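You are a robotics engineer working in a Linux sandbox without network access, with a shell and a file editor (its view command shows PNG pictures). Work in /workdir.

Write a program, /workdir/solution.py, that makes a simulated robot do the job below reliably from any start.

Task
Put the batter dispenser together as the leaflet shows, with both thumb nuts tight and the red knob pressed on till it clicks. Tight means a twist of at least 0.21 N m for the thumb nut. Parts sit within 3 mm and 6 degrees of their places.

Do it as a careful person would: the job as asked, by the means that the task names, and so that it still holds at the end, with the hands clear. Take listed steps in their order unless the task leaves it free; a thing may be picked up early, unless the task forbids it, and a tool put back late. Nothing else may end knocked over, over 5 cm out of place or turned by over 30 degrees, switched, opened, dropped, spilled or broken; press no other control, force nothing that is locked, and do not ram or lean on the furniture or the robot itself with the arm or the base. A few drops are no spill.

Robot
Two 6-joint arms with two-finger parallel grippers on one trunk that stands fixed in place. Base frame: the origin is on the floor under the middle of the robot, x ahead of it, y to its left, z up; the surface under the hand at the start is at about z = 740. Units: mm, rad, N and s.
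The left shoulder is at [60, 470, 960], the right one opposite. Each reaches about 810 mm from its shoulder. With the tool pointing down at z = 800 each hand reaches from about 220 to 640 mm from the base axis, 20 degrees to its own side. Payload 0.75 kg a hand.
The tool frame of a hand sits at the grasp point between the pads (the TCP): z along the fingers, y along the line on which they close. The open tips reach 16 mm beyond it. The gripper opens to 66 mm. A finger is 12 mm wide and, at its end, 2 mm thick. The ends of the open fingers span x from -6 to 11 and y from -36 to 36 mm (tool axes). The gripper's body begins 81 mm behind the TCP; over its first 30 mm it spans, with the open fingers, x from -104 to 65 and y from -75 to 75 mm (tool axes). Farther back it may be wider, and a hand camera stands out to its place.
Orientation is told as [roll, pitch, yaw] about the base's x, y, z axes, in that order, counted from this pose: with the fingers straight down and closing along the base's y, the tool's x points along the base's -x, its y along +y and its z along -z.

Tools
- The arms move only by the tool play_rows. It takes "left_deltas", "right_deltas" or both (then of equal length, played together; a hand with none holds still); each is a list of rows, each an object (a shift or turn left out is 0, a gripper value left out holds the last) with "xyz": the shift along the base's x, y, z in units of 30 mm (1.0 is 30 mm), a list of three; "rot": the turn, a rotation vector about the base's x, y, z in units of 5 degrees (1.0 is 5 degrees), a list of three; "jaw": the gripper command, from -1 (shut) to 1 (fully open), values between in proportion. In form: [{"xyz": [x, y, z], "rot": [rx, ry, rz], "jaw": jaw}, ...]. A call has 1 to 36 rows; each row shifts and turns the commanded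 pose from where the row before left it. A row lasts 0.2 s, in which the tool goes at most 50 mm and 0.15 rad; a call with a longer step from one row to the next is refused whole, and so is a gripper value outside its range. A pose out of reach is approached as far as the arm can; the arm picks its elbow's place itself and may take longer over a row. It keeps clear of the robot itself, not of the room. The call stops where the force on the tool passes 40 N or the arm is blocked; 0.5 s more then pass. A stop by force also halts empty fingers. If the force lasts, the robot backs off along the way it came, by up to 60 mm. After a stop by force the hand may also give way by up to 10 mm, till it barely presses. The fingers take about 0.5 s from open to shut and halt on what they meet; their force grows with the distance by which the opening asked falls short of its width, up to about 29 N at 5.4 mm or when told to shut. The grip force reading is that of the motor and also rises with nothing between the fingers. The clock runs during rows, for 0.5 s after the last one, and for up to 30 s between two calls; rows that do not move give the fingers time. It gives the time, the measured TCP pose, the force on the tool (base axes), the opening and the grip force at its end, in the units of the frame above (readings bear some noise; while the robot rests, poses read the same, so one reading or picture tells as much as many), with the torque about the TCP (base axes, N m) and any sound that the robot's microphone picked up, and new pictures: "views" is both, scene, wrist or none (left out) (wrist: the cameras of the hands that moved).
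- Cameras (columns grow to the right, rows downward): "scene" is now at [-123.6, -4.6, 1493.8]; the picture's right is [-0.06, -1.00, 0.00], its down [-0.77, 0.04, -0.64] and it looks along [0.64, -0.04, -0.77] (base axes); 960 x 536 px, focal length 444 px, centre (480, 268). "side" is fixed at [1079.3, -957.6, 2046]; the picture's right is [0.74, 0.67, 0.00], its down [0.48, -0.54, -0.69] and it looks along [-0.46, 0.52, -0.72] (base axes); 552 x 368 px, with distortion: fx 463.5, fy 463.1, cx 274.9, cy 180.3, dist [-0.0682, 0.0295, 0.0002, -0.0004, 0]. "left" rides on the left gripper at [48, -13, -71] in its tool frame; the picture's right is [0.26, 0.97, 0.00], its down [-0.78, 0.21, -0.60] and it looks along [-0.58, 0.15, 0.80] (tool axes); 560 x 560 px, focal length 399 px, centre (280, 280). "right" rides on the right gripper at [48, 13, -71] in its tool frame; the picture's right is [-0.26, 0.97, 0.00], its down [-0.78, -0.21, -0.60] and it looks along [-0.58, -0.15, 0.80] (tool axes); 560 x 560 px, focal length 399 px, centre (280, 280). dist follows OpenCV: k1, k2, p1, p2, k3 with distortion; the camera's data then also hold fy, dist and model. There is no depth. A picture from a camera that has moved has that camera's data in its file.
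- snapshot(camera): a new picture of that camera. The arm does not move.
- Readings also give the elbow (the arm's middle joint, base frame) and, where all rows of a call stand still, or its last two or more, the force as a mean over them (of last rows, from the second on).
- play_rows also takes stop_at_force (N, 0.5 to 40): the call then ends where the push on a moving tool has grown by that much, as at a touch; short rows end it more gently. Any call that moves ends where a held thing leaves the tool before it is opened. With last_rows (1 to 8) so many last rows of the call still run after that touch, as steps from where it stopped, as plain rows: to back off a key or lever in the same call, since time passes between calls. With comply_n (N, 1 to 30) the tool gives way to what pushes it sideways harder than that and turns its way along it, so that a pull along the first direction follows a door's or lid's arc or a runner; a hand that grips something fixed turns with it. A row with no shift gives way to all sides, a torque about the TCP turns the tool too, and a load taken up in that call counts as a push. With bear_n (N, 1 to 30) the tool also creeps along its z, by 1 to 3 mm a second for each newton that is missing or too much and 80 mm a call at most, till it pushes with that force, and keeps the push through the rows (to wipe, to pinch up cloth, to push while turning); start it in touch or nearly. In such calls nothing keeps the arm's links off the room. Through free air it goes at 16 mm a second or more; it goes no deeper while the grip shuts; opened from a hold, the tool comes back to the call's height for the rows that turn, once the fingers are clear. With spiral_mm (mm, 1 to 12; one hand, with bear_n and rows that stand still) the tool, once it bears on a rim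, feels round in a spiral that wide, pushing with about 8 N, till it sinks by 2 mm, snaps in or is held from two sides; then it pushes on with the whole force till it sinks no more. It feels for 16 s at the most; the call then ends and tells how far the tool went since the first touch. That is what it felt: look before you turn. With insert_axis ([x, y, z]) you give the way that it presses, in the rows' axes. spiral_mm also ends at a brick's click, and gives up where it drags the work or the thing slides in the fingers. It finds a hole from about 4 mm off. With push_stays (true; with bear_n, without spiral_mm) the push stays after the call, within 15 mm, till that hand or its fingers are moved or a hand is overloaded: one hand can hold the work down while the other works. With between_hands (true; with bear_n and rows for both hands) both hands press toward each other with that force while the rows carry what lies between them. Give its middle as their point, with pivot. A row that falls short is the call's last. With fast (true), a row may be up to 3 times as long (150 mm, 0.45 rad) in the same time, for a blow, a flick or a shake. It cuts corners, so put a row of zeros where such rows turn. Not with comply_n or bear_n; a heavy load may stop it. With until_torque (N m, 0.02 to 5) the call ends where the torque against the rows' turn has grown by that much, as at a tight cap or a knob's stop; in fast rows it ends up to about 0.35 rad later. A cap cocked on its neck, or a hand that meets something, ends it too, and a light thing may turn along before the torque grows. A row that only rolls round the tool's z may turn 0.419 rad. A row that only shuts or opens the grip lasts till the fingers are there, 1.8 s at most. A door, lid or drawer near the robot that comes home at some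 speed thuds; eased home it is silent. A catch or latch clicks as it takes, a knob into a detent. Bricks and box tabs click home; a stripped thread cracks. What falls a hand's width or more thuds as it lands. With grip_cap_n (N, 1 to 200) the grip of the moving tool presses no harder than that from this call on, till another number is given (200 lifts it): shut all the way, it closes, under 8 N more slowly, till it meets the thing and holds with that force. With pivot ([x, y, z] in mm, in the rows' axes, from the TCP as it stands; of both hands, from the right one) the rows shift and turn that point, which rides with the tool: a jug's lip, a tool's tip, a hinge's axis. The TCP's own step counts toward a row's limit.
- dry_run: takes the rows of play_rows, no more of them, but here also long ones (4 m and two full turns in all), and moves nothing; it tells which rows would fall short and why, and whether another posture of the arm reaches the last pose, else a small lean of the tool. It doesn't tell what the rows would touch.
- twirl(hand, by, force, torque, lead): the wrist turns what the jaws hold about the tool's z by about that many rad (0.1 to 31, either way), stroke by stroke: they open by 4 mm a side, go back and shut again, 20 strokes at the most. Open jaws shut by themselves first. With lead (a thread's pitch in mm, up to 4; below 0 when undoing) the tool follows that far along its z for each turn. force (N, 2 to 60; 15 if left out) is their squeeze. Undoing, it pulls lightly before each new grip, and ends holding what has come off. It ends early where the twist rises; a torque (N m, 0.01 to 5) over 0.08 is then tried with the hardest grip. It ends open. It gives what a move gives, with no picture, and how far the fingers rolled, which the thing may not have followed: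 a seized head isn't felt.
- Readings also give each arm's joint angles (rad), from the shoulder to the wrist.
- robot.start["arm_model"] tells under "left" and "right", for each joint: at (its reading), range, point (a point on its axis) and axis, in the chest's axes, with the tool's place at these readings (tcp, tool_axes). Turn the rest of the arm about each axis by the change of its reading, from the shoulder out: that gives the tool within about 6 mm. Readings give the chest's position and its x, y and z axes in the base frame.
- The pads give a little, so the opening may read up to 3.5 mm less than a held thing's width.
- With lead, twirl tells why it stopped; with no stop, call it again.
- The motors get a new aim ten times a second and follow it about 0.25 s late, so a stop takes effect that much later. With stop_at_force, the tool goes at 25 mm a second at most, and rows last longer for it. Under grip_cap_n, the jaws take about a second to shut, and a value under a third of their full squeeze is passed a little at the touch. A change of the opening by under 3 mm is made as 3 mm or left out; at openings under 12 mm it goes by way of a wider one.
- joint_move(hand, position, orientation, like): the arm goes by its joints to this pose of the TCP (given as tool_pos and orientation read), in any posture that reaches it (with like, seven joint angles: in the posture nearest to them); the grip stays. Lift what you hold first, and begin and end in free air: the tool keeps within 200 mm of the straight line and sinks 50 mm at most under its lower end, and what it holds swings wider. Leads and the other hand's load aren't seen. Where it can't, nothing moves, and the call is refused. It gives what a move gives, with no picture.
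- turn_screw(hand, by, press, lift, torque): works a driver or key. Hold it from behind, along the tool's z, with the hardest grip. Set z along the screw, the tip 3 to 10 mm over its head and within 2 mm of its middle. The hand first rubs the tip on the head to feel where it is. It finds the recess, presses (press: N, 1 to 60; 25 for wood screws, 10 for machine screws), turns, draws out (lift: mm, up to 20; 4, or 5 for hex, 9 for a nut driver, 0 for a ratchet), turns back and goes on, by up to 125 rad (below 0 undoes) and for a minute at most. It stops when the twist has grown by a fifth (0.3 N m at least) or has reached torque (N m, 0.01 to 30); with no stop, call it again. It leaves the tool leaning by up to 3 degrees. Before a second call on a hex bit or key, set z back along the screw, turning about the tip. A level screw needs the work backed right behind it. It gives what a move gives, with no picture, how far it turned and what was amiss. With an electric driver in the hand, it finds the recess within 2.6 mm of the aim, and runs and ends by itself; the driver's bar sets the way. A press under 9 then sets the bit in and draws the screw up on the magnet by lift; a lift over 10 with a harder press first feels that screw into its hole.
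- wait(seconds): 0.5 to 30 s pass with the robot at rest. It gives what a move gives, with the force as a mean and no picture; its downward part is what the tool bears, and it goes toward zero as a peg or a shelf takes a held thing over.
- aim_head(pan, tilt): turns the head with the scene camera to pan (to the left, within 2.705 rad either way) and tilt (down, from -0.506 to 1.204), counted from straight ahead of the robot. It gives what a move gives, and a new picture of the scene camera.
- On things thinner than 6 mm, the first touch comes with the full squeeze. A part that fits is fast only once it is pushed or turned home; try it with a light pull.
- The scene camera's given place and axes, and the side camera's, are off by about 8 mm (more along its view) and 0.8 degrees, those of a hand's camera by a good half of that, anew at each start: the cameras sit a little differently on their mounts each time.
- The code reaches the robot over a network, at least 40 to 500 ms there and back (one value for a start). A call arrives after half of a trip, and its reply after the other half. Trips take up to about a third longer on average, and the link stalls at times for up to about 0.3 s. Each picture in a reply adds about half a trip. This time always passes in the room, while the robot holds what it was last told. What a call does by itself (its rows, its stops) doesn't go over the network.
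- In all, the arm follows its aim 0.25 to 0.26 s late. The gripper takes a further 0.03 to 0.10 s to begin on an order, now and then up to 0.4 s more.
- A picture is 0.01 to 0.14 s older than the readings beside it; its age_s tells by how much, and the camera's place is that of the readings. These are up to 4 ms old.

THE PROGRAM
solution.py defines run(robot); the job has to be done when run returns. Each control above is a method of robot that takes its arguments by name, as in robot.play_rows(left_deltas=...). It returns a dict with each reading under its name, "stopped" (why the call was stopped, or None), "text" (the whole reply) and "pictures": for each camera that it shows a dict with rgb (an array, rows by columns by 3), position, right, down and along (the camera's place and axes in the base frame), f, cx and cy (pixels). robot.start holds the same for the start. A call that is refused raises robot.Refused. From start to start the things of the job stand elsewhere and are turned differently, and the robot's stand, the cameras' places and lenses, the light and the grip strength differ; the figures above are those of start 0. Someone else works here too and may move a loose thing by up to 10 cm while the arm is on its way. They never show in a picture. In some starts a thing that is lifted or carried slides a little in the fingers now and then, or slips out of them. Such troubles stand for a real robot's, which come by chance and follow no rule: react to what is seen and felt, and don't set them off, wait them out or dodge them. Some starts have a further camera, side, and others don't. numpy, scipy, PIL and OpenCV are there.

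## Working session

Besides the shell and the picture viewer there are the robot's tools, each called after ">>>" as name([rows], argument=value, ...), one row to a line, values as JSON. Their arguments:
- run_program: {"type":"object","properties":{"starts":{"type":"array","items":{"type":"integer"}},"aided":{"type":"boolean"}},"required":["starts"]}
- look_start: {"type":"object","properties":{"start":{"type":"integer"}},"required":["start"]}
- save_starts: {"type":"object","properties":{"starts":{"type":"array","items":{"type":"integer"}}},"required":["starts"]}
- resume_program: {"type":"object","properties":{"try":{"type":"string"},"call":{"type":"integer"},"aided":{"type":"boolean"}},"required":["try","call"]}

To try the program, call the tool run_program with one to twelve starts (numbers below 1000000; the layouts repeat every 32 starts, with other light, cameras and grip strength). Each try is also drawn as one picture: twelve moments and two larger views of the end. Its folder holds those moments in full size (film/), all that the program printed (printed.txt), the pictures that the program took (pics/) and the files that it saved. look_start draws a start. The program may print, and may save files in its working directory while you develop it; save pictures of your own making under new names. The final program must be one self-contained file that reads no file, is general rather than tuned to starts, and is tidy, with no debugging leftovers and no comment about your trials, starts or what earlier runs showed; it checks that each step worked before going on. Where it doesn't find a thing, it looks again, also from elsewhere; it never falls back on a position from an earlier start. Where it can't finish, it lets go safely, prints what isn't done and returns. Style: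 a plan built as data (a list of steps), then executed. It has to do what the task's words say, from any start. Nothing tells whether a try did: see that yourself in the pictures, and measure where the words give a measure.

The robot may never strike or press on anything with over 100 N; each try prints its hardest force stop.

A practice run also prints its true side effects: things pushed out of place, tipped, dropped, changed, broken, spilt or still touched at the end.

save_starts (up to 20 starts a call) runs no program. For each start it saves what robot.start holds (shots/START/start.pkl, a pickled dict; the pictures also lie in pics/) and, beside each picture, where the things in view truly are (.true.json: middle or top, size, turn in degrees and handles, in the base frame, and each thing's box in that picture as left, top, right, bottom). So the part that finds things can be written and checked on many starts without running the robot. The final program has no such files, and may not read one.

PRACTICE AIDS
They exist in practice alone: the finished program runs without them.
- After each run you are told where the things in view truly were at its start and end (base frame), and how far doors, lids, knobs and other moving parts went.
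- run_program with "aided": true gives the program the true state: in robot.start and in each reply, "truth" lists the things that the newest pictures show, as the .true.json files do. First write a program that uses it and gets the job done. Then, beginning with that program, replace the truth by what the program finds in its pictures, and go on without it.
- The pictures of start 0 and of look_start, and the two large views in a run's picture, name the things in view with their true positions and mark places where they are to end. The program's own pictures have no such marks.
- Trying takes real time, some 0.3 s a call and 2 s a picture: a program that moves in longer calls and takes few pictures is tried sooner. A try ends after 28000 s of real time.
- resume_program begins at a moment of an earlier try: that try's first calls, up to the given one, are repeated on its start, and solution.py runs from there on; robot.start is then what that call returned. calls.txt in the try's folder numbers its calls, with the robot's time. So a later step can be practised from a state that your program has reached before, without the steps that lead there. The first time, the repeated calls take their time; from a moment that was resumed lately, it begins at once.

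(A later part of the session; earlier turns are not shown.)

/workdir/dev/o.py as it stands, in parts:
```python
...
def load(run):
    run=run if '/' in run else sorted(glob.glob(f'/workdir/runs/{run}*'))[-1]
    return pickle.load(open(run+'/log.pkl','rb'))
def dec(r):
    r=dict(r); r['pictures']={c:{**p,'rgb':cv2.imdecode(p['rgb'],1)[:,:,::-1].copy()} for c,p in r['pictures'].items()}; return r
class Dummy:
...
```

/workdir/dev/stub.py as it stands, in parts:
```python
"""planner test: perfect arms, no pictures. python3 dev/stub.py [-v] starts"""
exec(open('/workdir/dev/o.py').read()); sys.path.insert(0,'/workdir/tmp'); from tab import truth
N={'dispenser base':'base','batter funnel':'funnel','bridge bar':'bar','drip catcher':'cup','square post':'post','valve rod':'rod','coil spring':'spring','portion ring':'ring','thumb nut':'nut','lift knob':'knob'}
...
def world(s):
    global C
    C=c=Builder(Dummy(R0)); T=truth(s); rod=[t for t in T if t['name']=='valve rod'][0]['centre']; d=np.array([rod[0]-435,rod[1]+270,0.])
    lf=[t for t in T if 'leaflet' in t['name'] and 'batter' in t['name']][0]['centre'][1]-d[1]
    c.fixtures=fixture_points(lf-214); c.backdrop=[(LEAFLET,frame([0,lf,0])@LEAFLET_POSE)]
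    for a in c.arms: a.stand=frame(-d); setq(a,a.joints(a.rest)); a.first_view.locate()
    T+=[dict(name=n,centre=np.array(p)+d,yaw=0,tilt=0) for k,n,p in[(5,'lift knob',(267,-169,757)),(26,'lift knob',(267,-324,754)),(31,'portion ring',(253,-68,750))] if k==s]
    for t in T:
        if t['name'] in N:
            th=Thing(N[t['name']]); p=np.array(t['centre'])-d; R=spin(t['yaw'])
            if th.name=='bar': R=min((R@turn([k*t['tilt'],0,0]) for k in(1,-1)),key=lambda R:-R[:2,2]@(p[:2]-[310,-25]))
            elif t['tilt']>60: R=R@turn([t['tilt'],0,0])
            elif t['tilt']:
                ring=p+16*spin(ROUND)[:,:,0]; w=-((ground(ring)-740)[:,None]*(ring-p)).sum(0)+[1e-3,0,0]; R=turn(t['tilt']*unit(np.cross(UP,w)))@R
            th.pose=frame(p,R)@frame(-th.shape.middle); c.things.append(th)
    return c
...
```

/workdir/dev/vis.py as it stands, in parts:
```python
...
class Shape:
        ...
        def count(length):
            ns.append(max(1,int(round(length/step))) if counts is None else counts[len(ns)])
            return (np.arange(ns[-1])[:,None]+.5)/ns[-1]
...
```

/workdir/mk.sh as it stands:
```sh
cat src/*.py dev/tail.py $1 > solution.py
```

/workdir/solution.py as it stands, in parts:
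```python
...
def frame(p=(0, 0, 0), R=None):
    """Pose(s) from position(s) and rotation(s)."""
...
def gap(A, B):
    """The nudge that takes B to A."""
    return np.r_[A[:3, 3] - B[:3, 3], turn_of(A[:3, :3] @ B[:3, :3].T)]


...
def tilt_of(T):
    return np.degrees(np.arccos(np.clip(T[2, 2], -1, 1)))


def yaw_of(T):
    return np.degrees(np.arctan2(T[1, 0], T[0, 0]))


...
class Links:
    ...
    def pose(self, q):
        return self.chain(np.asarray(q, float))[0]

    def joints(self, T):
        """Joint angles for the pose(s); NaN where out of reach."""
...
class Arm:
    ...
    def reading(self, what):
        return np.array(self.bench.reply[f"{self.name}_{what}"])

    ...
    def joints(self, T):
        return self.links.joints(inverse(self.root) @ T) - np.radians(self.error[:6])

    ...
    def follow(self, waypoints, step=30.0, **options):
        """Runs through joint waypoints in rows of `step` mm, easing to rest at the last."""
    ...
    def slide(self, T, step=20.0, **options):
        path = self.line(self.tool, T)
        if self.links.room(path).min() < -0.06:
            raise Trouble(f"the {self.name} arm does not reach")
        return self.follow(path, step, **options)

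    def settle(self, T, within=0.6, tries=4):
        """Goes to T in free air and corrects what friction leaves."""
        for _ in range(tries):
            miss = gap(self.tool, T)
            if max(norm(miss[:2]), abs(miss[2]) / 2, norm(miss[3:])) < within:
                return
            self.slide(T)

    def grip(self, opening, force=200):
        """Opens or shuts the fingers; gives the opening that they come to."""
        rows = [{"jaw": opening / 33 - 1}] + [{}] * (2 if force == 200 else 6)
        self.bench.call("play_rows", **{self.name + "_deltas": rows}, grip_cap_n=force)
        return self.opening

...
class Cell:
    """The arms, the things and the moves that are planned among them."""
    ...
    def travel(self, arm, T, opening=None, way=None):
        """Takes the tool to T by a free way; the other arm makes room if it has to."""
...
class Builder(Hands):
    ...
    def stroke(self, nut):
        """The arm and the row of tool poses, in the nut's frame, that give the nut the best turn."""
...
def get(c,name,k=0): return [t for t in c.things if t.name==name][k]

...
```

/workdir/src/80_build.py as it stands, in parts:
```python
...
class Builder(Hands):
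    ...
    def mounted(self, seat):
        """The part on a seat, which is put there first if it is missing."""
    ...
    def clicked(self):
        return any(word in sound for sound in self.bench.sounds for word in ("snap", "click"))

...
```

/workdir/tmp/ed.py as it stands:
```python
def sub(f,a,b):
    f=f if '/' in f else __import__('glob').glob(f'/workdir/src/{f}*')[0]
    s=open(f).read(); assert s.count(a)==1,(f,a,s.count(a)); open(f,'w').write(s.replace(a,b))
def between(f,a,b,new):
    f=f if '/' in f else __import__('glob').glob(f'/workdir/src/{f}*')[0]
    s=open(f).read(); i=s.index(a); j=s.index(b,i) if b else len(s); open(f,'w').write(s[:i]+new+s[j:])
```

```bash
cd /workdir; python3 - <<'EOF'
exec(open('tmp/ed.py').read())
sub('dev/stub.py',"""[t for t in T if 'leaflet' in t['name'] and 'batter' in t['name']][0]['centre'][1]-d[1]""","""([t['centre'][1]-d[1] for t in T if 'leaflet' in t['name'] and 'batter' in t['name']]+[-25])[0]""")
EOF
time python3 dev/stub.py -v 3 2>&1 | tail -70
```

```text
room cup 4.0 4.0
room post 10.7 10.7
room post 0.9 0.9
room funnel 1.0 1.0
room rod 2.5 2.5
room spring 2.5 3.1
room ring 3.1 3.5
room bar 2.6 2.8
room nut 2.2 2.6
room nut 2.5 2.9
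room knob 3.5 3.7
carry cup left 4.0 [ 0.5  0.1 24.9] 30.0
carry post right 10.7 [ -0.   -4.9 122.5] 60.0
carry post right 0.9 [  0.    1.  123.9] 20.0
carry funnel left 1.0 [ 17.7 -51.2 104.9] 20.0
carry rod right 2.5 [  2.   -0.5 130.7] 40.0
carry spring right 3.1 [ 0.1  0.5 28.9] 30.0
carry ring left 3.5 [ 0.1  0.5 20.9] 30.0
carry bar left 2.8 [-20.5   0.   17.9] 30.0
carry nut left 2.6 [-2.2 -1.3 20.6] 10.0
stroke left 9 20.0
carry nut right 2.9 [-0.9  0.5 20.9] 20.0
stroke right 9 40.0
carry knob right 3.7 [-0.5  0.1 20.9] 30.0
press left 0.9 30.0
3 | 60s | post:r11 | views(post,2,27) | limit(travel) | views(funnel,1,0) | close(travel,-6) | views(bar,1,0)
real	1m0.878s
user	1m0.151s
sys	0m0.716s
```

```bash
cd /workdir; ls runs/031_start0 runs/031_start0/pics | head -24; du -sh runs; df -h /workdir | tail -1; free -m; cat /sys/fs/cgroup/memory.max 2>/dev/null; head -5 runs/031_start0/calls.txt
```

```text
runs/031_start0:
calls.txt
film
film.png
log.pkl
pics
printed.txt
solution.py
states.pkl

runs/031_start0/pics:
000_left.json
000_left.png
000_right.json
000_right.png
000_scene.json
000_scene.png
000_side.json
000_side.png
004_left.json
004_left.png
006_left.json
006_left.png
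009_left.json
1.4G	runs
/dev/vda        252G  3.1G   79G   4% /
               total        used        free      shared  buff/cache   available
Mem:            3984         316        3529          13         363        3668
Swap:              0           0           0
1 3.1 s play_rows
2 6.8 s play_rows
3 6.9 s snapshot
4 9.6 s play_rows
5 9.8 s snapshot
```

```bash
cd /workdir; cp dev/tail.py dev/tail_old.py; cat > dev/tail.py <<'EOF'


import os, pickle, time, traceback, resource
np.set_printoptions(suppress=True,precision=2,linewidth=200)
START=int(os.getcwd().split('start')[-1].split('_')[0])
class Logged:
    def __init__(s,robot):
        s.robot=robot; s.Refused=robot.Refused; s.start=dict(robot.start); s.log=[]; s.count={}; s.keep(s.start,'start',{})
    def keep(s,r,name,kw):
        d={k:v for k,v in {**(s.log[-1] if name=='snapshot' else {}),**r}.items() if k!='pictures'}; d['control']=name; d['kw']=kw
        for c in r.get('pictures') or {}: s.count[c]=s.count.get(c,-1)+1
        d['pictures']={c:{k:(s.count[c] if k=='rgb' else v) for k,v in p.items()} for c,p in (r.get('pictures') or {}).items()}
        s.log.append(d)
    def __getattr__(s,name):
        def call(**kw):
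            r=getattr(s.robot,name)(**kw); s.keep(r,name,kw); return r
        return call
def show(T): return np.r_[T[:3,3],yaw_of(T),tilt_of(T)]
_run=run
def run(robot):
    global LOG,NOTES
    LOG=Logged(robot); NOTES=open('notes.txt','w',buffering=1)
    try: globals().get('experiment',_run)(LOG)
    except Exception: print(traceback.format_exc()[-1200:])
    finally:
        pickle.dump(LOG.log,open('log.pkl','wb')); pickle.dump((STATES,{k:vars(s) for k,s in SHAPES.items()}),open('states.pkl','wb'))
        print('calls',len(LOG.log)-1,'cpu',round(time.process_time()),'MB',resource.getrusage(0).ru_maxrss//1024,'heard',CELLS[-1].bench.sounds)
STATES=[]; SHAPES={}; CELLS=[]
_init=Cell.__init__
def _hook(s,robot): _init(s,robot); CELLS.append(s)
Cell.__init__=_hook
def note(*w):
    print(f'[{len(LOG.log)-1}]',*[np.round(x,2) if isinstance(x,(float,np.floating)) else x for x in w],file=NOTES)
    c=CELLS[-1]
    for t in c.things: SHAPES.setdefault(id(t.shape),t.shape)
    STATES.append((len(LOG.log)-1,[(a.error.copy(),a.stand.copy()) for a in c.arms],[(t.name,id(t.shape),t.pose.copy(),t.arm and t.arm.name) for t in c.things if t.pose is not None]))
def tell(*names,cam='scene'):
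    for t in LOG.snapshot(camera=cam).get('truth',[]):
        if any(n in t['name'] for n in names): note('   TRUE',t['name'],t['centre'],t['yaw'],t['tilt'],t['foot_top_z'])
EOF
python3 - <<'EOF'
exec(open('tmp/ed.py').read())
sub('dev/o.py',"""    return pickle.load(open(run+'/log.pkl','rb'))""","""    L=pickle.load(open(run+'/log.pkl','rb')); F={c:sorted(glob.glob(f'{run}/pics/*_{c}.png'),key=lambda f:int(f.split('/')[-1].split('_')[0])) for c in('left','right','scene','side')}
    for r in L:
        for c,p in r['pictures'].items():
            if isinstance(p['rgb'],int): p['rgb']=F[c][p['rgb']]
    return L""")
sub('dev/o.py',"""cv2.imdecode(p['rgb'],1)[:,:,::-1]""","""(cv2.imread(p['rgb']) if isinstance(p['rgb'],str) else cv2.imdecode(p['rgb'],1))[:,:,::-1]""")
EOF
cat > dev/e30.py <<'EOF'

def experiment(robot):
    _run(robot)
    c=CELLS[-1]
    if START!=1 or not c.clicked(): return
    seat=NUT_SEATS[0]; nut=c.mounted(seat); arm,grips=c.stroke(nut); c.travel(arm,nut.pose@grips[0]@frame([0,0,-30]),44)
    def one(torque,back=False):
        g=grips[::-1] if back else grips
        arm.slide(nut.pose@g[0],8); arm.settle(nut.pose@g[0],1.2,2); arm.grip(0); start=arm.tool
        arm.follow(arm.joints(nut.pose@g[1:5]),pressing=True,until_torque=torque)
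        note('TEST',torque,back,-gap(arm.tool,start)[5],arm.reading('wrist_torque'),(c.bench.reply['stopped'] or '')[:70],c.bench.sounds); arm.grip(44); tell('nut','base',cam=arm.name)
    tell('nut','base',cam=arm.name)
    for t in (0.1,0.15,0.2,0.25,0.3,0.3,0.35,0.4,0.45,0.5,0.6,0.7,0.9): one(t)
    for t in (0.1,0.2,0.3,0.4,0.6): one(t,True)
EOF
sh mk.sh dev/e30.py; python3 -c "import ast;ast.parse(open('solution.py').read())"; (for i in $(seq 1 200); do echo $(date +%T) $(free -m | sed -n 2p) $(ps aux | grep -c "[s]olution\|[r]unner"); sleep 15; done > tmp/mem.txt 2>&1 &)
```

```text
(no output)
```

>>> run_program(starts=[1,0,7,12,14,30], aided=true)

```text
start 1: the program ran to its end; ended at 2475 s after 926 calls; force stops 0; side effects: none; picture: runs/032_start1/film.png
truly, at the start (base frame, mm): dispenser base middle [423.0, -20.0, 759.0], turned -88.0 degrees; drip catcher middle [309.0, 282.0, 758.0], turned 113.0 degrees; square post middle [530.0, -195.0, 829.0], turned -90.0 degrees; square post middle [530.0, -270.0, 829.0], turned -90.0 degrees; batter funnel middle [505.0, 185.0, 800.0], turned -90.0 degrees; valve rod middle [435.0, -270.0, 815.0], turned -90.0 degrees; coil spring middle [456.0, -226.0, 763.0], turned -14.0 degrees; portion ring middle [540.0, -151.0, 757.0], turned -80.0 degrees; bridge bar middle [311.0, -28.0, 754.0], turned -92.0 degrees; thumb nut middle [255.0, -57.0, 748.0], turned -75.0 degrees; thumb nut middle [335.0, 147.0, 756.0], turned 78.0 degrees; lift knob middle [254.0, -176.0, 751.0], turned 4.0 degrees
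truly, at the end (base frame, mm): dispenser base middle [438.0, -6.0, 759.0], turned -75.0 degrees; drip catcher middle [439.0, -6.0, 767.0], turned -22.0 degrees; square post middle [418.0, 69.0, 835.0], turned 14.0 degrees; square post middle [458.0, -81.0, 836.0], turned -76.0 degrees; batter funnel middle [438.0, -6.0, 846.0], turned -75.0 degrees; valve rod middle [438.0, -6.0, 863.0], turned -62.0 degrees; coil spring middle [438.0, -5.0, 883.0], turned 107.0 degrees; portion ring middle [438.0, -4.0, 877.0], turned -71.0 degrees; bridge bar middle [439.0, -6.0, 903.0], turned -75.0 degrees; thumb nut middle [459.0, -81.0, 915.0], turned -85.0 degrees; thumb nut middle [418.0, 69.0, 915.0], turned 16.0 degrees; lift knob middle [438.0, -6.0, 930.0], turned -105.0 degrees; batter dispenser leaflet middle [691.0, -25.0, 873.0], turned -90.0 degrees; number ball middle [315.0, 365.0, 762.0], turned -90.0 degrees; number ball middle [370.0, 392.0, 762.0], turned -90.0 degrees; upper globe half middle [510.0, 405.0, 785.0], turned -90.0 degrees
Trying to put the spring on the rod: the spring did not reach its seat.
Trying to put the spring on the rod: the spring did not reach its seat.
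The dispenser is put together.
calls 926 cpu 252 MB 890 heard ['snap']

start 0: the program ran to its end; ended at 1415 s after 536 calls; force stops 0; side effects: none; picture: runs/032_start0/film.png
truly, at the start (base frame, mm): dispenser base middle [470.0, -31.0, 759.0], turned 127.0 degrees; drip catcher middle [387.0, 275.0, 759.0], turned -148.0 degrees; square post middle [530.0, -195.0, 829.0], turned -90.0 degrees; square post middle [530.0, -270.0, 829.0], turned -90.0 degrees; batter funnel middle [505.0, 185.0, 800.0], turned -90.0 degrees; valve rod middle [435.0, -270.0, 815.0], turned -90.0 degrees; coil spring middle [270.0, -338.0, 747.0], turned 139.0 degrees; portion ring middle [457.0, -326.0, 753.0], turned -40.0 degrees; bridge bar middle [335.0, -17.0, 751.0], turned -90.0 degrees; thumb nut middle [271.0, 40.0, 748.0], turned -58.0 degrees; thumb nut middle [400.0, 150.0, 756.0], turned 156.0 degrees; lift knob middle [263.0, -66.0, 751.0], turned 173.0 degrees; number ball middle [315.0, 365.0, 762.0], turned -90.0 degrees; batter dispenser leaflet middle [691.0, -25.0, 873.0], turned -90.0 degrees; number ball middle [370.0, 392.0, 762.0], turned -90.0 degrees; number ball middle [315.0, 420.0, 762.0], turned -90.0 degrees
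truly, at the end (base frame, mm): dispenser base middle [470.0, -31.0, 759.0], turned 127.0 degrees; drip catcher middle [469.0, -31.0, 767.0], turned 100.0 degrees; square post middle [422.0, 31.0, 835.0], turned -53.0 degrees; square post middle [517.0, -93.0, 835.0], turned -53.0 degrees; batter funnel middle [471.0, -31.0, 846.0], turned -52.0 degrees; valve rod middle [471.0, -31.0, 863.0], turned -42.0 degrees; coil spring middle [471.0, -31.0, 883.0], turned 149.0 degrees; portion ring middle [470.0, -32.0, 877.0], turned 68.0 degrees; bridge bar middle [335.0, -17.0, 751.0], turned -90.0 degrees; thumb nut middle [271.0, 40.0, 748.0], turned -58.0 degrees; thumb nut middle [400.0, 150.0, 756.0], turned 156.0 degrees; lift knob middle [263.0, -66.0, 751.0], turned 173.0 degrees; number ball middle [315.0, 420.0, 762.0], turned -90.0 degrees; number ball middle [315.0, 365.0, 762.0], turned -90.0 degrees; number ball middle [315.0, 475.0, 762.0], turned -90.0 degrees; number ball middle [370.0, 392.0, 762.0], turned -90.0 degrees
Trying to stand the valve rod in the funnel: the rod did not reach its seat.
Trying to put the spring on the rod: the fingers missed the spring.
Trying to put the red ring on the rod: the ring did not reach its seat.
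Trying to put the red ring on the rod: the ring did not reach its seat.
Trying to put the red ring on the rod: the ring did not reach its seat.
Trying to lay the bar over the rod and the studs: the bar cannot be reached.
Trying to lay the bar over the rod and the studs: the bar cannot be reached.
Trying to lay the bar over the rod and the studs: the bar cannot be reached.
Trying to lay the bar over the rod and the studs: the bar cannot be reached.
Trying to lay the bar over the rod and the studs: the bar cannot be reached.
Trying to lay the bar over the rod and the studs: the bar cannot be reached.
Not done: lay the bar over the rod and the studs; set the first thumb nut on; tighten the first thumb nut; set the second thumb nut on; tighten the second thumb nut; set the red knob on the rod; press the knob till it clicks.
calls 536 cpu 256 MB 576 heard []

start 7: the program ran to its end; ended at 2483 s after 901 calls; force stops 1, the hardest at 59 N; side effects: batter post0 on the floor; batter post1 on the floor; batter funnel on the floor; batter rod on the floor; picture: runs/032_start7/film.png
truly, at the start (base frame, mm): dispenser base middle [390.0, 75.0, 759.0], turned -90.0 degrees; drip catcher middle [281.0, 394.0, 753.0], turned 6.0 degrees; square post middle [480.0, -95.0, 829.0], turned -90.0 degrees; square post middle [480.0, -170.0, 829.0], turned -90.0 degrees; batter funnel middle [455.0, 285.0, 800.0], turned -90.0 degrees; valve rod middle [385.0, -170.0, 815.0], turned -90.0 degrees; coil spring middle [486.0, 22.0, 755.0], turned -69.0 degrees; portion ring middle [327.0, -116.0, 757.0], turned -120.0 degrees; bridge bar middle [278.0, 77.0, 754.0], turned -95.0 degrees; thumb nut middle [330.0, 257.0, 756.0], turned 100.0 degrees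; thumb nut middle [487.0, 132.0, 748.0], turned 127.0 degrees; lift knob middle [215.0, -197.0, 756.0], turned -67.0 degrees; batter dispenser leaflet middle [637.0, 57.0, 873.0], turned -90.0 degrees
truly, at the end (base frame, mm): dispenser base middle [379.0, 75.0, 759.0], turned -98.0 degrees; drip catcher middle [380.0, 74.0, 767.0], turned 43.0 degrees; square post middle [460.0, -676.0, 38.0], turned 102.0 degrees; batter funnel middle [386.0, -648.0, 43.0], turned -14.0 degrees; bridge bar middle [398.0, -597.0, 65.0], turned -13.0 degrees; thumb nut middle [478.0, -605.0, 70.0], turned -16.0 degrees; lift knob middle [215.0, -197.0, 756.0], turned -67.0 degrees; number ball middle [265.0, 465.0, 762.0], turned -90.0 degrees; number ball middle [320.0, 493.0, 762.0], turned -90.0 degrees; number ball middle [265.0, 520.0, 762.0], turned -90.0 degrees; number ball middle [320.0, 548.0, 762.0], turned -90.0 degrees; number ball middle [265.0, 575.0, 762.0], turned -90.0 degrees; upper globe half middle [460.0, 505.0, 785.0], turned -90.0 degrees; hand wheel middle [260.0, 730.0, 765.0], turned -90.0 degrees; draw globe base middle [390.0, 730.0, 752.0], turned -90.0 degrees
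Trying to tighten the second thumb nut: the nut has left its stud.
Trying to tighten the second thumb nut: the base is not where it was.
Trying to tighten the second thumb nut: the right arm was stopped on its way.
Trying to tighten the second thumb nut: the nut slipped from the fingers.
Trying to tighten the second thumb nut: the base is nowhere to be seen.
Trying to tighten the second thumb nut: the base is nowhere to be seen.
Not done: tighten the second thumb nut; set the red knob on the rod; press the knob till it clicks.
calls 901 cpu 291 MB 664 heard ['thud, thud, thud, thud']

start 12: the program ran to its end; ended at 2314 s after 818 calls; force stops 0; side effects: none; picture: runs/032_start12/film.png
truly, at the start (base frame, mm): dispenser base middle [498.0, -37.0, 759.0], turned -88.0 degrees; drip catcher middle [309.0, 159.0, 758.0], turned -4.0 degrees; square post middle [580.0, -195.0, 829.0], turned -90.0 degrees; square post middle [580.0, -270.0, 829.0], turned -90.0 degrees; batter funnel middle [514.0, 240.0, 800.0], turned 1.0 degrees; valve rod middle [485.0, -270.0, 815.0], turned -90.0 degrees; coil spring middle [304.0, -114.0, 755.0], turned -52.0 degrees; portion ring middle [426.0, 111.0, 757.0], turned 17.0 degrees; bridge bar middle [365.0, -19.0, 754.0], turned -89.0 degrees; thumb nut middle [323.0, 299.0, 748.0], turned -62.0 degrees; thumb nut middle [597.0, -14.0, 748.0], turned -135.0 degrees; lift knob middle [384.0, -202.0, 759.0], turned 5.0 degrees; number ball middle [365.0, 365.0, 762.0], turned -90.0 degrees; number ball middle [365.0, 420.0, 762.0], turned -90.0 degrees; upper globe half middle [560.0, 405.0, 785.0], turned -90.0 degrees; number ball middle [365.0, 475.0, 762.0], turned -90.0 degrees
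truly, at the end (base frame, mm): dispenser base middle [498.0, -37.0, 759.0], turned -88.0 degrees; drip catcher middle [498.0, -38.0, 767.0], turned 117.0 degrees; square post middle [495.0, 40.0, 835.0], turned 2.0 degrees; square post middle [501.0, -115.0, 835.0], turned -88.0 degrees; batter funnel middle [498.0, -37.0, 846.0], turned -88.0 degrees; valve rod middle [499.0, -38.0, 863.0], turned -102.0 degrees; coil spring middle [499.0, -38.0, 883.0], turned -6.0 degrees; portion ring middle [500.0, -37.0, 877.0], turned 5.0 degrees; bridge bar middle [498.0, -37.0, 903.0], turned -88.0 degrees; thumb nut middle [495.0, 40.0, 915.0], turned 161.0 degrees; thumb nut middle [501.0, -115.0, 915.0], turned 143.0 degrees; lift knob middle [499.0, -38.0, 930.0], turned 83.0 degrees; number ball middle [365.0, 420.0, 762.0], turned -90.0 degrees; number ball middle [365.0, 365.0, 762.0], turned -90.0 degrees; number ball middle [365.0, 475.0, 762.0], turned -90.0 degrees; hand wheel middle [360.0, 630.0, 765.0], turned -90.0 degrees
Trying to hang the funnel on the studs: the funnel did not reach its seat.
Trying to put the red ring on the rod: the ring did not reach its seat.
The dispenser is put together.
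calls 818 cpu 263 MB 651 heard ['snap']

start 14: the program ran to its end; ended at 1388 s after 515 calls; force stops 0; side effects: none; picture: runs/032_start14/film.png
truly, at the start (base frame, mm): dispenser base middle [512.0, 87.0, 759.0], turned -138.0 degrees; drip catcher middle [395.0, 301.0, 761.0], turned -101.0 degrees; square post middle [580.0, -95.0, 829.0], turned -90.0 degrees; square post middle [580.0, -170.0, 829.0], turned -90.0 degrees; batter funnel middle [555.0, 331.0, 800.0], turned -99.0 degrees; valve rod middle [485.0, -170.0, 815.0], turned -90.0 degrees; coil spring middle [524.0, -214.0, 763.0], turned 78.0 degrees; portion ring middle [518.0, -42.0, 754.0], turned 169.0 degrees; bridge bar middle [332.0, 68.0, 750.0], turned -90.0 degrees; thumb nut middle [331.0, 296.0, 756.0], turned -99.0 degrees; thumb nut middle [422.0, 228.0, 756.0], turned -25.0 degrees; lift knob middle [302.0, -121.0, 751.0], turned -11.0 degrees; number ball middle [365.0, 465.0, 762.0], turned -90.0 degrees
truly, at the end (base frame, mm): dispenser base middle [512.0, 87.0, 759.0], turned -138.0 degrees; drip catcher middle [511.0, 86.0, 767.0], turned -63.0 degrees; square post middle [570.0, 139.0, 835.0], turned -48.0 degrees; square post middle [453.0, 36.0, 835.0], turned -138.0 degrees; batter funnel middle [512.0, 87.0, 846.0], turned -139.0 degrees; valve rod middle [512.0, 87.0, 863.0], turned -131.0 degrees; coil spring middle [513.0, 87.0, 883.0], turned 127.0 degrees; portion ring middle [512.0, 86.0, 877.0], turned -51.0 degrees; bridge bar middle [332.0, 68.0, 750.0], turned -90.0 degrees; thumb nut middle [331.0, 296.0, 756.0], turned -99.0 degrees; thumb nut middle [422.0, 228.0, 756.0], turned -25.0 degrees; lift knob middle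 [302.0, -121.0, 751.0], turned -11.0 degrees; number ball middle [365.0, 465.0, 762.0], turned -90.0 degrees; number ball middle [365.0, 520.0, 762.0], turned -90.0 degrees; number ball middle [420.0, 492.0, 762.0], turned -90.0 degrees; number ball middle [365.0, 575.0, 762.0], turned -90.0 degrees
Trying to move the parts that would be shut in: the ring cannot be set down.
Trying to put the red ring on the rod: the ring did not reach its seat.
Trying to put the red ring on the rod: the ring did not reach its seat.
Trying to lay the bar over the rod and the studs: the bar cannot be reached.
Trying to lay the bar over the rod and the studs: the bar cannot be reached.
Trying to lay the bar over the rod and the studs: the bar cannot be reached.
Trying to lay the bar over the rod and the studs: the bar cannot be reached.
Trying to lay the bar over the rod and the studs: the bar cannot be reached.
Trying to lay the bar over the rod and the studs: the bar cannot be reached.
Not done: lay the bar over the rod and the studs; set the first thumb nut on; tighten the first thumb nut; set the second thumb nut on; tighten the second thumb nut; set the red knob on the rod; press the knob till it clicks.
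calls 515 cpu 242 MB 518 heard []

start 30: the program ran to its end; ended at 3471 s after 1255 calls; force stops 0; side effects: none; picture: runs/032_start30/film.png
truly, at the start (base frame, mm): dispenser base middle [458.0, -90.0, 759.0], turned -139.0 degrees; drip catcher middle [403.0, 110.0, 761.0], turned 16.0 degrees; square post middle [530.0, -245.0, 829.0], turned -90.0 degrees; square post middle [530.0, -320.0, 829.0], turned -90.0 degrees; batter funnel middle [505.0, 135.0, 800.0], turned -90.0 degrees; valve rod middle [435.0, -320.0, 815.0], turned -90.0 degrees; coil spring middle [324.0, 42.0, 755.0], turned 70.0 degrees; portion ring middle [263.0, -77.0, 749.0], turned -174.0 degrees; bridge bar middle [310.0, -75.0, 754.0], turned -90.0 degrees; thumb nut middle [289.0, 234.0, 754.0], turned -4.0 degrees; thumb nut middle [265.0, 92.0, 751.0], turned -111.0 degrees; lift knob middle [490.0, -293.0, 759.0], turned -84.0 degrees; batter dispenser leaflet middle [691.0, -122.0, 873.0], turned -90.0 degrees; number ball middle [315.0, 315.0, 762.0], turned -90.0 degrees; number ball middle [370.0, 342.0, 762.0], turned -90.0 degrees; number ball middle [315.0, 370.0, 762.0], turned -90.0 degrees
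truly, at the end (base frame, mm): dispenser base middle [458.0, -89.0, 759.0], turned -140.0 degrees; drip catcher middle [458.0, -91.0, 767.0], turned -65.0 degrees; square post middle [518.0, -39.0, 835.0], turned -50.0 degrees; square post middle [399.0, -140.0, 835.0], turned -52.0 degrees; batter funnel middle [458.0, -90.0, 846.0], turned -140.0 degrees; valve rod middle [458.0, -90.0, 863.0], turned -89.0 degrees; coil spring middle [458.0, -89.0, 883.0], turned 51.0 degrees; portion ring middle [458.0, -88.0, 877.0], turned 171.0 degrees; bridge bar middle [459.0, -90.0, 903.0], turned -140.0 degrees; thumb nut middle [518.0, -39.0, 915.0], turned 170.0 degrees; thumb nut middle [399.0, -140.0, 915.0], turned -1.0 degrees; lift knob middle [458.0, -90.0, 930.0], turned -43.0 degrees; number ball middle [315.0, 425.0, 762.0], turned -90.0 degrees; number ball middle [315.0, 370.0, 762.0], turned -90.0 degrees; number ball middle [370.0, 397.0, 762.0], turned -90.0 degrees; number ball middle [315.0, 315.0, 762.0], turned -90.0 degrees
Trying to set the cup in the low ring: the cup is no longer where it was.
Trying to stand the first post in its socket: the robot refused: row 22 steps farther than a row can; nothing moved.
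Trying to stand the second post in its socket: the left arm was stopped on its way.
Trying to stand the second post in its socket: the post does not go in.
Trying to stand the second post in its socket: the right arm was stopped on its way.
Trying to put the red ring on the rod: the ring did not reach its seat.
Trying to put the red ring on the rod: the ring did not reach its seat.
Trying to put the red ring on the rod: the ring did not reach its seat.
Trying to put the red ring on the rod: the ring has shifted.
Trying to lay the bar over the rod and the studs: the left arm was stopped on its way.
Trying to set the red knob on the rod: the rod is not where it was.
Trying to set the red knob on the rod: the right arm was stopped on its way.
The dispenser is put together.
calls 1254 cpu 345 MB 906 heard ['snap']
```

```bash
cd /workdir; sort -k4 -n tmp/mem.txt | tail -2; tail -62 runs/032_start7/notes.txt | cut -c1-170 | grep -v "turn 2[67]\.. 1[12]"
```

```text
18:28:23 Mem: 3984 2922 889 13 402 1062 0
18:26:53 Mem: 3984 2928 869 13 415 1056 0
[768]    maybe base 0.45 0.27 589 [426.19 -46.87 758.3   82.84   0.76]
[768]    maybe base 0.44 0.09 381 [397.66 -63.35 758.58  66.99   0.55]
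[768] sought base [510. -90. 740.] 3 False
[775]    maybe base 0.55 0.37 487 [422.48 -27.05 760.31  90.11   2.42]
[775]    maybe base 0.51 0.18 450 [ 430.55 -113.3   758.86   94.16    2.07]
[775]    maybe base 0.49 0.34 477 [425.02 -45.73 760.29  80.24   1.99]
[775]    maybe base 0.47 0.31 499 [420.1  -89.58 759.36  82.67   0.42]
[775] sought base [310. -90. 740.] 3 False
[783]    maybe base 0.42 0.2 592 [423.56 -10.54 758.59  73.72   0.11]
[783]    maybe base 0.39 0.18 601 [448.99 -39.01 759.31  66.31   1.19]
[783]    maybe base 0.39 0.21 753 [437.62  32.12 759.06  82.18   0.44]
[783]    maybe base 0.39 0.2 690 [437.81   8.63 757.96  85.38   4.89]
[783] sought base [510.  90. 740.] 3 False
[791]    maybe base 0.41 0.11 552 [415.53  55.26 758.32   4.8    3.14]
[791] sought base [310.  90. 740.] 3 False
[793] HEARD thud, thud, thud, thud
[799]    maybe base 0.35 0.11 562 [ 503.74 -152.54  766.52  156.94    1.28]
[799] sought base [ 510. -270.  740.] 3 False
[806]    maybe base 0.41 0.13 373 [ 384.64 -144.11  759.14  147.92    0.09]
[806]    maybe base 0.35 0.13 499 [ 407.91 -159.96  766.45   83.14    2.5 ]
[806] sought base [ 310. -270.  740.] 3 False
[815] sought base [510. 270. 740.] 3 False
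[821] sought base [310. 270. 740.] 3 False
[821] TROUBLE the base is nowhere to be seen
[830] refit base 8 [ 1.22 -0.47 -0.1  -0.02  0.   -5.58] [0.3  0.3  0.35 0.13 0.12 0.33] 0.28 447
[837]    maybe base 0.48 0.33 864 [427.01 -43.42 759.04  82.39   0.49]
[837]    maybe base 0.47 0.33 960 [432.35  -3.87 758.96  82.35   0.5 ]
[837]    maybe base 0.45 0.18 838 [449.09 -32.62 758.52  66.64   0.15]
[837]    maybe base 0.43 0.16 662 [ 408.62 -111.79  758.74   68.23    0.18]
[837] sought base [428.98 -25.57 740.  ] 3 False
[843]    maybe base 0.43 0.18 626 [455.72 -31.54 758.52  64.5    0.66]
[843]    maybe base 0.4 0.06 465 [584.67  -0.01 759.72  55.82   0.17]
[843]    maybe base 0.39 0.22 436 [439.24  -0.29 761.15  80.14   1.4 ]
[843]    maybe base 0.38 0.22 705 [419.75 -90.22 759.49  81.48   0.73]
[843] sought base [510. -90. 740.] 3 False
[849]    maybe base 0.6 0.53 783 [425.22 -32.93 761.21  83.83   1.53]
[849]    maybe base 0.58 0.72 794 [429.34 -25.19 758.49  82.59   0.04]
[849]    maybe base 0.52 0.27 505 [ 433.17 -110.32  759.13   98.99    1.  ]
[849]    maybe base 0.51 0.21 559 [439.29 -88.62 758.91 107.95   0.5 ]
[849] found base 0.72 [429.34 -25.19 758.49  82.59   0.04]
[849] sought base [310. -90. 740.] 3 True
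[854]    maybe base 0.41 0.13 697 [447.94 -31.94 759.41  67.82   0.16]
[854] sought base [429.33 -25.23 828.09] 3 False
[863]    maybe base 0.43 0.21 584 [407.2  -16.97 759.04  64.59   0.68]
[863]    maybe base 0.42 0.26 690 [433.5    8.74 758.62  82.25   0.42]
[863]    maybe base 0.42 0.21 650 [454.59 -24.25 759.46 100.67   0.07]
[863]    maybe base 0.39 0.12 736 [423.74  65.68 759.61 100.38   0.41]
[863] sought base [510.  90. 740.] 3 False
[870]    maybe base 0.55 0.43 414 [423.07 -20.7  761.48  77.84   1.39]
[870]    maybe base 0.48 0.18 435 [453.31  65.07 757.67  74.88   1.05]
[870]    maybe base 0.45 0.16 462 [440.19  38.72 758.54  68.43   1.19]
[870]    maybe base 0.44 0.2 491 [431.85   8.56 758.36  87.04   2.15]
[870] sought base [310.  90. 740.] 3 False
[878]    maybe base 0.36 0.11 502 [ 416.25 -158.77  766.77   72.58    1.29]
[878] sought base [ 510. -270.  740.] 3 False
[885]    maybe base 0.41 0.13 369 [ 383.49 -159.69  767.32  151.8     1.15]
[885]    maybe base 0.37 0.14 461 [ 368.26 -143.77  759.08  135.78    0.13]
[885]    maybe base 0.35 0.16 510 [ 408.71 -184.77  766.01   84.15    2.83]
[885] sought base [ 310. -270.  740.] 3 False
[894] sought base [510. 270. 740.] 3 False
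[900] sought base [310. 270. 740.] 3 False
[900] TROUBLE the base is nowhere to be seen
```

```bash
cd /workdir; grep -n "TEST\|TRUE" runs/032_start1/notes.txt | cut -c1-150 | grep -v "thumb nut \[4[0-9.]*, -[0-9]"; (python3 dev/stub.py $(seq 0 15) > tmp/st_a.txt 2>&1 &); (python3 dev/stub.py $(seq 16 31) > tmp/st_b.txt 2>&1 &)
```

```text
379:[805]    TRUE dispenser base [423.0, -20.0, 759.0] -88.0 0 [740.0, 778.0]
381:[805]    TRUE thumb nut [420.0, 57.0, 915.0] 9.0 0 [907.0, 924.0]
382:[809] TEST 0.1 False 2.05 [ 0.04 -0.16 -0.22] stopped in row 3 (left hand): the torque grew by the amount asked; the ['snap']
383:[811]    TRUE dispenser base [423.0, -20.0, 759.0] -88.0 0 [740.0, 778.0]
385:[811]    TRUE thumb nut [419.0, 57.0, 915.0] 9.0 0 [907.0, 924.0]
386:[816] TEST 0.15 False 2.23 [ 0.   -0.06 -0.17] stopped in row 3 (left hand): the torque grew by the amount asked; the ['snap']
387:[818]    TRUE dispenser base [423.0, -20.0, 759.0] -88.0 0 [740.0, 778.0]
389:[818]    TRUE thumb nut [420.0, 57.0, 915.0] 9.0 0 [907.0, 924.0]
390:[823] TEST 0.2 False 2.31 [-0.03 -0.11 -0.2 ] stopped in row 4 (left hand): the torque grew by the amount asked; the ['snap']
391:[825]    TRUE dispenser base [423.0, -20.0, 759.0] -88.0 0 [740.0, 778.0]
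393:[825]    TRUE thumb nut [419.0, 57.0, 915.0] 9.0 0 [907.0, 924.0]
394:[829] TEST 0.25 False 57.11 [0.37 0.07 0.02] stopped in row 16 (left hand): the torque grew by the amount asked; th ['snap']
395:[831]    TRUE dispenser base [423.0, -20.0, 759.0] -88.0 0 [740.0, 778.0]
397:[831]    TRUE thumb nut [420.0, 57.0, 915.0] 8.0 0 [907.0, 924.0]
398:[835] TEST 0.3 False 4.73 [-0.03 -0.12 -0.18] stopped in row 4 (left hand): the torque grew by the amount asked; the ['snap']
399:[837]    TRUE dispenser base [423.0, -20.0, 759.0] -88.0 0 [740.0, 778.0]
401:[837]    TRUE thumb nut [420.0, 57.0, 915.0] 8.0 0 [907.0, 924.0]
402:[842] TEST 0.3 False 30.04 [-0.09 -0.13 -0.15] stopped in row 9 (left hand): the torque grew by the amount asked; the ['snap']
403:[844]    TRUE dispenser base [423.0, -20.0, 759.0] -88.0 0 [740.0, 778.0]
405:[844]    TRUE thumb nut [420.0, 57.0, 915.0] 8.0 0 [907.0, 924.0]
406:[849] TEST 0.35 False 59.04 [-0.12 -0.37  0.16]  ['snap']
407:[851]    TRUE dispenser base [430.0, -14.0, 759.0] -82.0 0 [740.0, 778.0]
409:[851]    TRUE thumb nut [419.0, 63.0, 915.0] 13.0 0 [907.0, 924.0]
410:[855] TEST 0.4 False 58.93 [ 0.08 -0.19  0.17]  ['snap']
411:[857]    TRUE dispenser base [430.0, -14.0, 759.0] -82.0 0 [740.0, 778.0]
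413:[857]    TRUE thumb nut [420.0, 63.0, 915.0] 12.0 0 [907.0, 924.0]
414:[863] TEST 0.45 False 59.45 [-0.01 -0.18  0.12]  ['snap']
415:[865]    TRUE dispenser base [431.0, -13.0, 759.0] -81.0 0 [740.0, 778.0]
417:[865]    TRUE thumb nut [419.0, 64.0, 915.0] 13.0 0 [907.0, 924.0]
418:[870] TEST 0.5 False 59.14 [0.16 0.11 0.09]  ['snap']
419:[872]    TRUE dispenser base [431.0, -13.0, 759.0] -81.0 0 [740.0, 778.0]
421:[872]    TRUE thumb nut [419.0, 64.0, 915.0] 12.0 0 [907.0, 924.0]
422:[876] TEST 0.6 False 58.01 [-0.2  -0.06  0.22]  ['snap']
423:[878]    TRUE dispenser base [431.0, -13.0, 759.0] -81.0 0 [740.0, 778.0]
425:[878]    TRUE thumb nut [419.0, 63.0, 915.0] 11.0 0 [907.0, 924.0]
426:[883] TEST 0.7 False 58.12 [-0.05 -0.29  0.27]  ['snap']
427:[885]    TRUE dispenser base [431.0, -13.0, 759.0] -81.0 0 [740.0, 778.0]
429:[885]    TRUE thumb nut [418.0, 63.0, 915.0] 10.0 0 [907.0, 924.0]
430:[891] TEST 0.9 False 59.89 [0.18 0.08 0.03]  ['snap']
431:[893]    TRUE dispenser base [432.0, -12.0, 759.0] -80.0 0 [740.0, 778.0]
433:[893]    TRUE thumb nut [419.0, 65.0, 915.0] 10.0 0 [907.0, 924.0]
434:[898] TEST 0.1 True -59.11 [0.15 0.11 0.01] stopped in row 14 (left hand): the held thing left the tool; the comma ['snap']
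435:[900]    TRUE dispenser base [438.0, -6.0, 759.0] -75.0 0 [740.0, 778.0]
437:[900]    TRUE thumb nut [418.0, 69.0, 915.0] 16.0 0 [907.0, 924.0]
438:[906] TEST 0.2 True -27.0 [0.23 0.08 0.  ] stopped in row 5 (left hand): the held thing left the tool; the comman ['snap']
439:[908]    TRUE dispenser base [438.0, -6.0, 759.0] -75.0 0 [740.0, 778.0]
441:[908]    TRUE thumb nut [417.0, 69.0, 915.0] 16.0 0 [907.0, 924.0]
442:[913] TEST 0.3 True -30.5 [0.2  0.05 0.  ] stopped in row 7 (left hand): the held thing left the tool; the comman ['snap']
443:[915]    TRUE dispenser base [438.0, -6.0, 759.0] -75.0 0 [740.0, 778.0]
445:[915]    TRUE thumb nut [417.0, 69.0, 915.0] 16.0 0 [907.0, 924.0]
446:[919] TEST 0.4 True -25.61 [ 0.23  0.07 -0.02] stopped in row 6 (left hand): the held thing left the tool; the comman ['snap']
447:[921]    TRUE dispenser base [438.0, -6.0, 759.0] -75.0 0 [740.0, 778.0]
449:[921]    TRUE thumb nut [417.0, 69.0, 915.0] 16.0 0 [907.0, 924.0]
450:[924] TEST 0.6 True -17.58 [ 0.21  0.08 -0.02] stopped in row 5 (left hand): the held thing left the tool; the comman ['snap']
451:[926]    TRUE dispenser base [438.0, -6.0, 759.0] -75.0 0 [740.0, 778.0]
453:[926]    TRUE thumb nut [418.0, 69.0, 915.0] 16.0 0 [907.0, 924.0]
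```

```bash
cd /workdir; awk '/DONE set the first thumb/{f=1} f' runs/032_start7/notes.txt | grep -v "maybe" | cut -c1-150 | head -100 | grep -v "turn 2[67]\.. 1[12].*None" | head -70; for s in 1 12 30; do echo S$s; grep " turn " runs/032_start$s/notes.txt | awk '{printf "%s/%d%s ", $3, $4, ($0 ~ /stopped/ ? "S":"")}'; echo; done
```

```text
[409] DONE set the first thumb nut on
[409] stroke left 9 0.0
[472] refit base 1 [-0.01  0.4   0.   -0.02  0.01  0.07] [0.44 0.38 0.24 0.13 0.13 0.27] 0.75 104
[472] refit nut 1.7 [-0.4   0.17 -0.27  0.23 -0.97 -0.  ] [0.15 0.14 0.14 0.85 0.69 5.41] 0.74 376
[472]   lined [ 0.06  0.02 -0.19 -0.01  0.    0.03] [ 0.06  0.02 -0.13  0.1  -0.12  0.  ] [0.14 0.12 0.4  0.58 0.49 3.18]
[472] sits nut True [-0.13 -0.27 -3.98  0.35 -1.11 -0.1 ]
[472] stroke left 9 0.0
[513] turn 26.2 42.97 [ 0.3   0.16 -0.03] stopped in row 10 (left hand): the torque grew by the amount
[519] turn 26.9 13.12 [0.42 0.23 0.02] stopped in row 4 (left hand): the torque grew by the amount 
[524] refit base 1 [-0.41 -0.66  0.09  0.06 -0.03 -0.16] [0.42 0.39 0.23 0.13 0.13 0.24] 0.73 105
[524] refit nut 1.7 [-0.49 -0.88  0.37  0.74 -0.56 -0.  ] [0.16 0.14 0.13 0.78 0.72 5.41] 0.69 376
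[524]   lined [-0.08 -0.02  0.12  0.01 -0.   -0.1 ] [ 0.   -0.03  0.15  0.08 -0.17 -0.  ] [0.17 0.1  0.43 0.53 0.5  3.18]
[524] sits nut True [-0.14  0.09 -5.98  0.75 -0.69  0.26]
[524] DONE tighten the first thumb nut
[524] carry nut left 3.73 [-0.52  0.14 20.93] 30.0
[528] refit nut 1 [ 0.26 -0.11  0.98 -0.31  0.01  0.  ] [0.15 0.65 0.59 0.91 1.13 3.18] 0.85 182
[531] gripped nut 26.6 [-0.01  0.49  0.14 -0.15  0.    0.17]
[533] refit nut 4 [-0.5  -0.47  0.79  0.11 -1.9  -0.01] [0.48 0.28 0.88 1.31 0.9  1.67] 0.74 110
[539] refit base 1 [-0.1   0.18  0.23 -0.01  0.02 -0.04] [0.42 0.41 0.34 0.13 0.12 0.26] 0.62 176
[539] refit nut 1.0 [ 0.61 -0.01 -0.81  0.01  0.36  0.01] [0.16 0.18 0.24 0.75 0.68 0.85] 0.62 251
[539]   lined [ 0.05  0.11  0.07 -0.01 -0.   -0.06] [-0.12 -0.01  0.2  -0.12 -0.11  0.07] [0.22 0.15 0.39 0.69 0.56 0.84]
[542] hover [-0.5   0.51  2.82  0.19  0.03 -0.11]
[543] peck [ 1.18 -0.76 -0.58 -0.53 -0.45  0.41] [ 4.8 -6.   5.3]
[549] refit base 1 [-0.09 -0.    0.06 -0.01 -0.01  0.02] [0.37 0.39 0.18 0.11 0.12 0.21] 0.65 266
[549] refit nut 1.0 [ 0.55 -0.03 -0.26 -0.11 -0.9   0.06] [0.15 0.16 0.14 0.6  0.49 0.82] 0.61 370
[549]   lined [ 0.23  0.26 -0.01 -0.02 -0.    0.06] [ 0.03 -0.05 -0.13  0.15 -0.21 -0.08] [0.19 0.14 0.35 0.57 0.48 0.82]
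[552] hover [-0.15  0.05  3.53 -0.05  0.15  0.07]
[553] peck [ 0.01 -0.42 -4.27 -0.26 -0.07  0.24] [ 2.1 -2.1  1. ]
[562] refit base 1 [ 0.2   0.63 -0.25 -0.03  0.01 -0.01] [0.46 0.44 0.3  0.13 0.13 0.25] 0.65 227
[562] refit nut 1.7 [ 0.85 -0.06 -0.75 -0.26  0.46  0.14] [0.2  0.19 0.27 0.86 0.63 1.09] 0.56 378
[562]   lined [-0.05 -0.18  0.07 -0.   -0.01 -0.04] [-0.26  0.09  0.36  0.02  0.3   0.01] [0.22 0.15 0.37 0.61 0.45 0.83]
[562] sits nut True [-0.08 -0.74 -0.15  0.36 -0.03  0.2 ]
[572] refit base 1 [-0.33  0.41 -0.13 -0.03 -0.01 -0.01] [0.47 0.46 0.2  0.12 0.13 0.26] 0.69 143
[572] refit nut 1.7 [ 0.02 -0.58 -0.05  0.78 -0.07 -0.  ] [0.11 0.13 0.08 0.48 0.55 5.41] 0.66 578
[572]   lined [ 0.1  -0.55  0.05  0.05  0.01 -0.06] [ 0.06 -0.26 -0.32 -0.02 -0.14 -0.  ] [0.17 0.2  0.31 0.33 0.35 3.18]
[572] sits nut True [ 0.46 -0.54 -0.27  0.74 -0.21  0.08]
[572] DONE set the second thumb nut on
[572] stroke left 9 20.0
[644] refit base 1 [ 0.21 -0.27  0.1   0.02  0.03  0.01] [0.34 0.36 0.2  0.11 0.12 0.23] 0.71 311
[644] refit nut 1.7 [-0.19  0.34 -0.03  0.69  1.32 -0.  ] [0.15 0.12 0.13 0.79 0.73 5.41] 0.7 573
[644]   lined [ 0.28 -0.09 -0.09  0.01  0.02  0.18] [ 0.26 -0.03 -0.27  0.22 -0.24 -0.01] [0.23 0.09 0.33 0.53 0.5  3.18]
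[644] sits nut True [-1.    0.9  -4.22  0.88  1.03 -0.2 ]
[644] stroke left 9 20.0
[688] turn 26.2 12.57 [-0.49 -0.15 -0.38] stopped in row 4 (left hand): the torque grew by the amount 
[695] turn 26.9 113.1 [ 0.19  0.12 -0.12] stopped in row 21 (left hand): the held thing left the tool;
[702] turn 24.2 13.23 [-0.39 -0.22 -0.22] stopped in row 4 (left hand): the torque grew by the amount 
[707] turn 24.3 41.91 [-0.27 -0.14 -0.03] stopped in row 8 (left hand): the held thing left the tool; 
[718] refit base 4 [-11.68  -0.58   0.22   0.    -0.05  -1.  ] [0.52 0.61 0.28 0.14 0.14 0.41] 0.39 134
[718] refit nut 4 [-22.34  -0.3    0.08   1.26   0.8   -0.  ] [ 0.18  0.18  0.15  1.02  1.   12.73] 0.63 264
[718]   lined [-0.11 -0.08  0.01  0.   -0.01 -0.03] [-0.27 -0.13 -0.08 -0.55  0.63  0.02] [0.27 0.14 0.45 0.71 0.72 3.18]
[718] sits nut True [-9.45  0.36 -6.41  0.71  1.48  1.04]
[718] TROUBLE the nut has left its stud
[720] carry nut right 1.99 [ 0.66 -2.46 20.57] 10.0
[723] refit nut 1 [-0.56  1.16  0.3   0.08 -0.42 -0.01] [0.48 0.19 0.73 1.46 1.39 3.18] 0.72 180
[730] gripped nut 26.9 [-0.26  1.76  0.58  0.23 -0.23  0.  ]
[732] refit nut 1.7 [-0.22  0.11  0.56  0.04 -1.   -0.  ] [0.34 0.18 0.63 0.94 1.09 1.17] 0.66 113
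[734] refit nut 1.7 [-0.01  0.04 -0.03  0.12  1.14 -0.02] [0.35 0.18 0.65 0.95 1.12 1.17] 0.65 114
[741] refit base 1 [ 0.52  0.08  0.01 -0.01  0.03  0.07] [0.5  0.56 0.39 0.13 0.14 0.31] 0.1 210
[742] TROUBLE the base is not where it was
[745] TROUBLE the right arm was stopped on its way
[745] TROUBLE the nut slipped from the fingers
[753] refit base 8 [ 0.99 -0.19 -0.19 -0.01 -0.   -5.84] [0.3  0.29 0.36 0.13 0.13 0.36] 0.29 450
[762] sought base [428.98 -25.57 740.  ] 3 False
[768] sought base [510. -90. 740.] 3 False
S1
27.0/119 27.0/120 27.0/119 27.0/119 26.8/119 26.8/120 26.8/120 26.8/120 26.5/120 26.5/119 26.5/120 26.5/120 26.5/119 26.5/119 26.5/120 26.5/120 26.2/119 26.2/120 26.2/42S 26.8/11S 27.0/119 27.0/119 27.0/119 27.0/119 27.0/119 27.0/118 27.0/119 27.0/119 26.8/118 26.5/119 26.5/118 27.0/119 27.0/118 27.0/119 27.0/119 26.8/119 26.8/119 26.5/119 26.5/66S 26.5/29S 
S12
26.2/120 26.2/120 26.2/120 26.2/121 26.2/121 26.2/121 26.6/122 26.6/122 26.6/123 26.6/123 26.6/123 26.6/104 26.6/105 26.6/105 26.6/105 26.6/105 26.9/105 26.6/105 26.6/104 26.9/14S 26.2/5S 26.9/120 26.9/120 26.9/119 26.9/120 26.9/120 26.9/120 26.9/120 26.9/120 26.9/120 26.9/120 26.9/119 26.6/120 26.6/119 26.6/120 26.6/120 26.6/119 26.2/120 26.2/120 26.2/34S 26.2/43S 
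S30
26.2/105 26.9/105 26.2/105 26.9/105 26.2/105 26.9/105 26.2/106 26.9/107 26.6/108 26.6/109 26.9/110 26.6/109 26.7/109 26.9/106 26.4/106 26.7/106 26.6/107 26.7/107 26.7/107 26.7/108 26.7/109 26.9/110 26.2/2S 26.2/5S 26.9/118 26.9/118 26.9/118 26.9/118 26.7/118 26.4/118 26.2/118 26.2/119 26.2/118 26.2/118 26.2/119 26.2/118 26.2/118 26.2/118 26.2/118 26.4/118 26.4/118 26.4/118 26.2/43S 26.9/13S 
```

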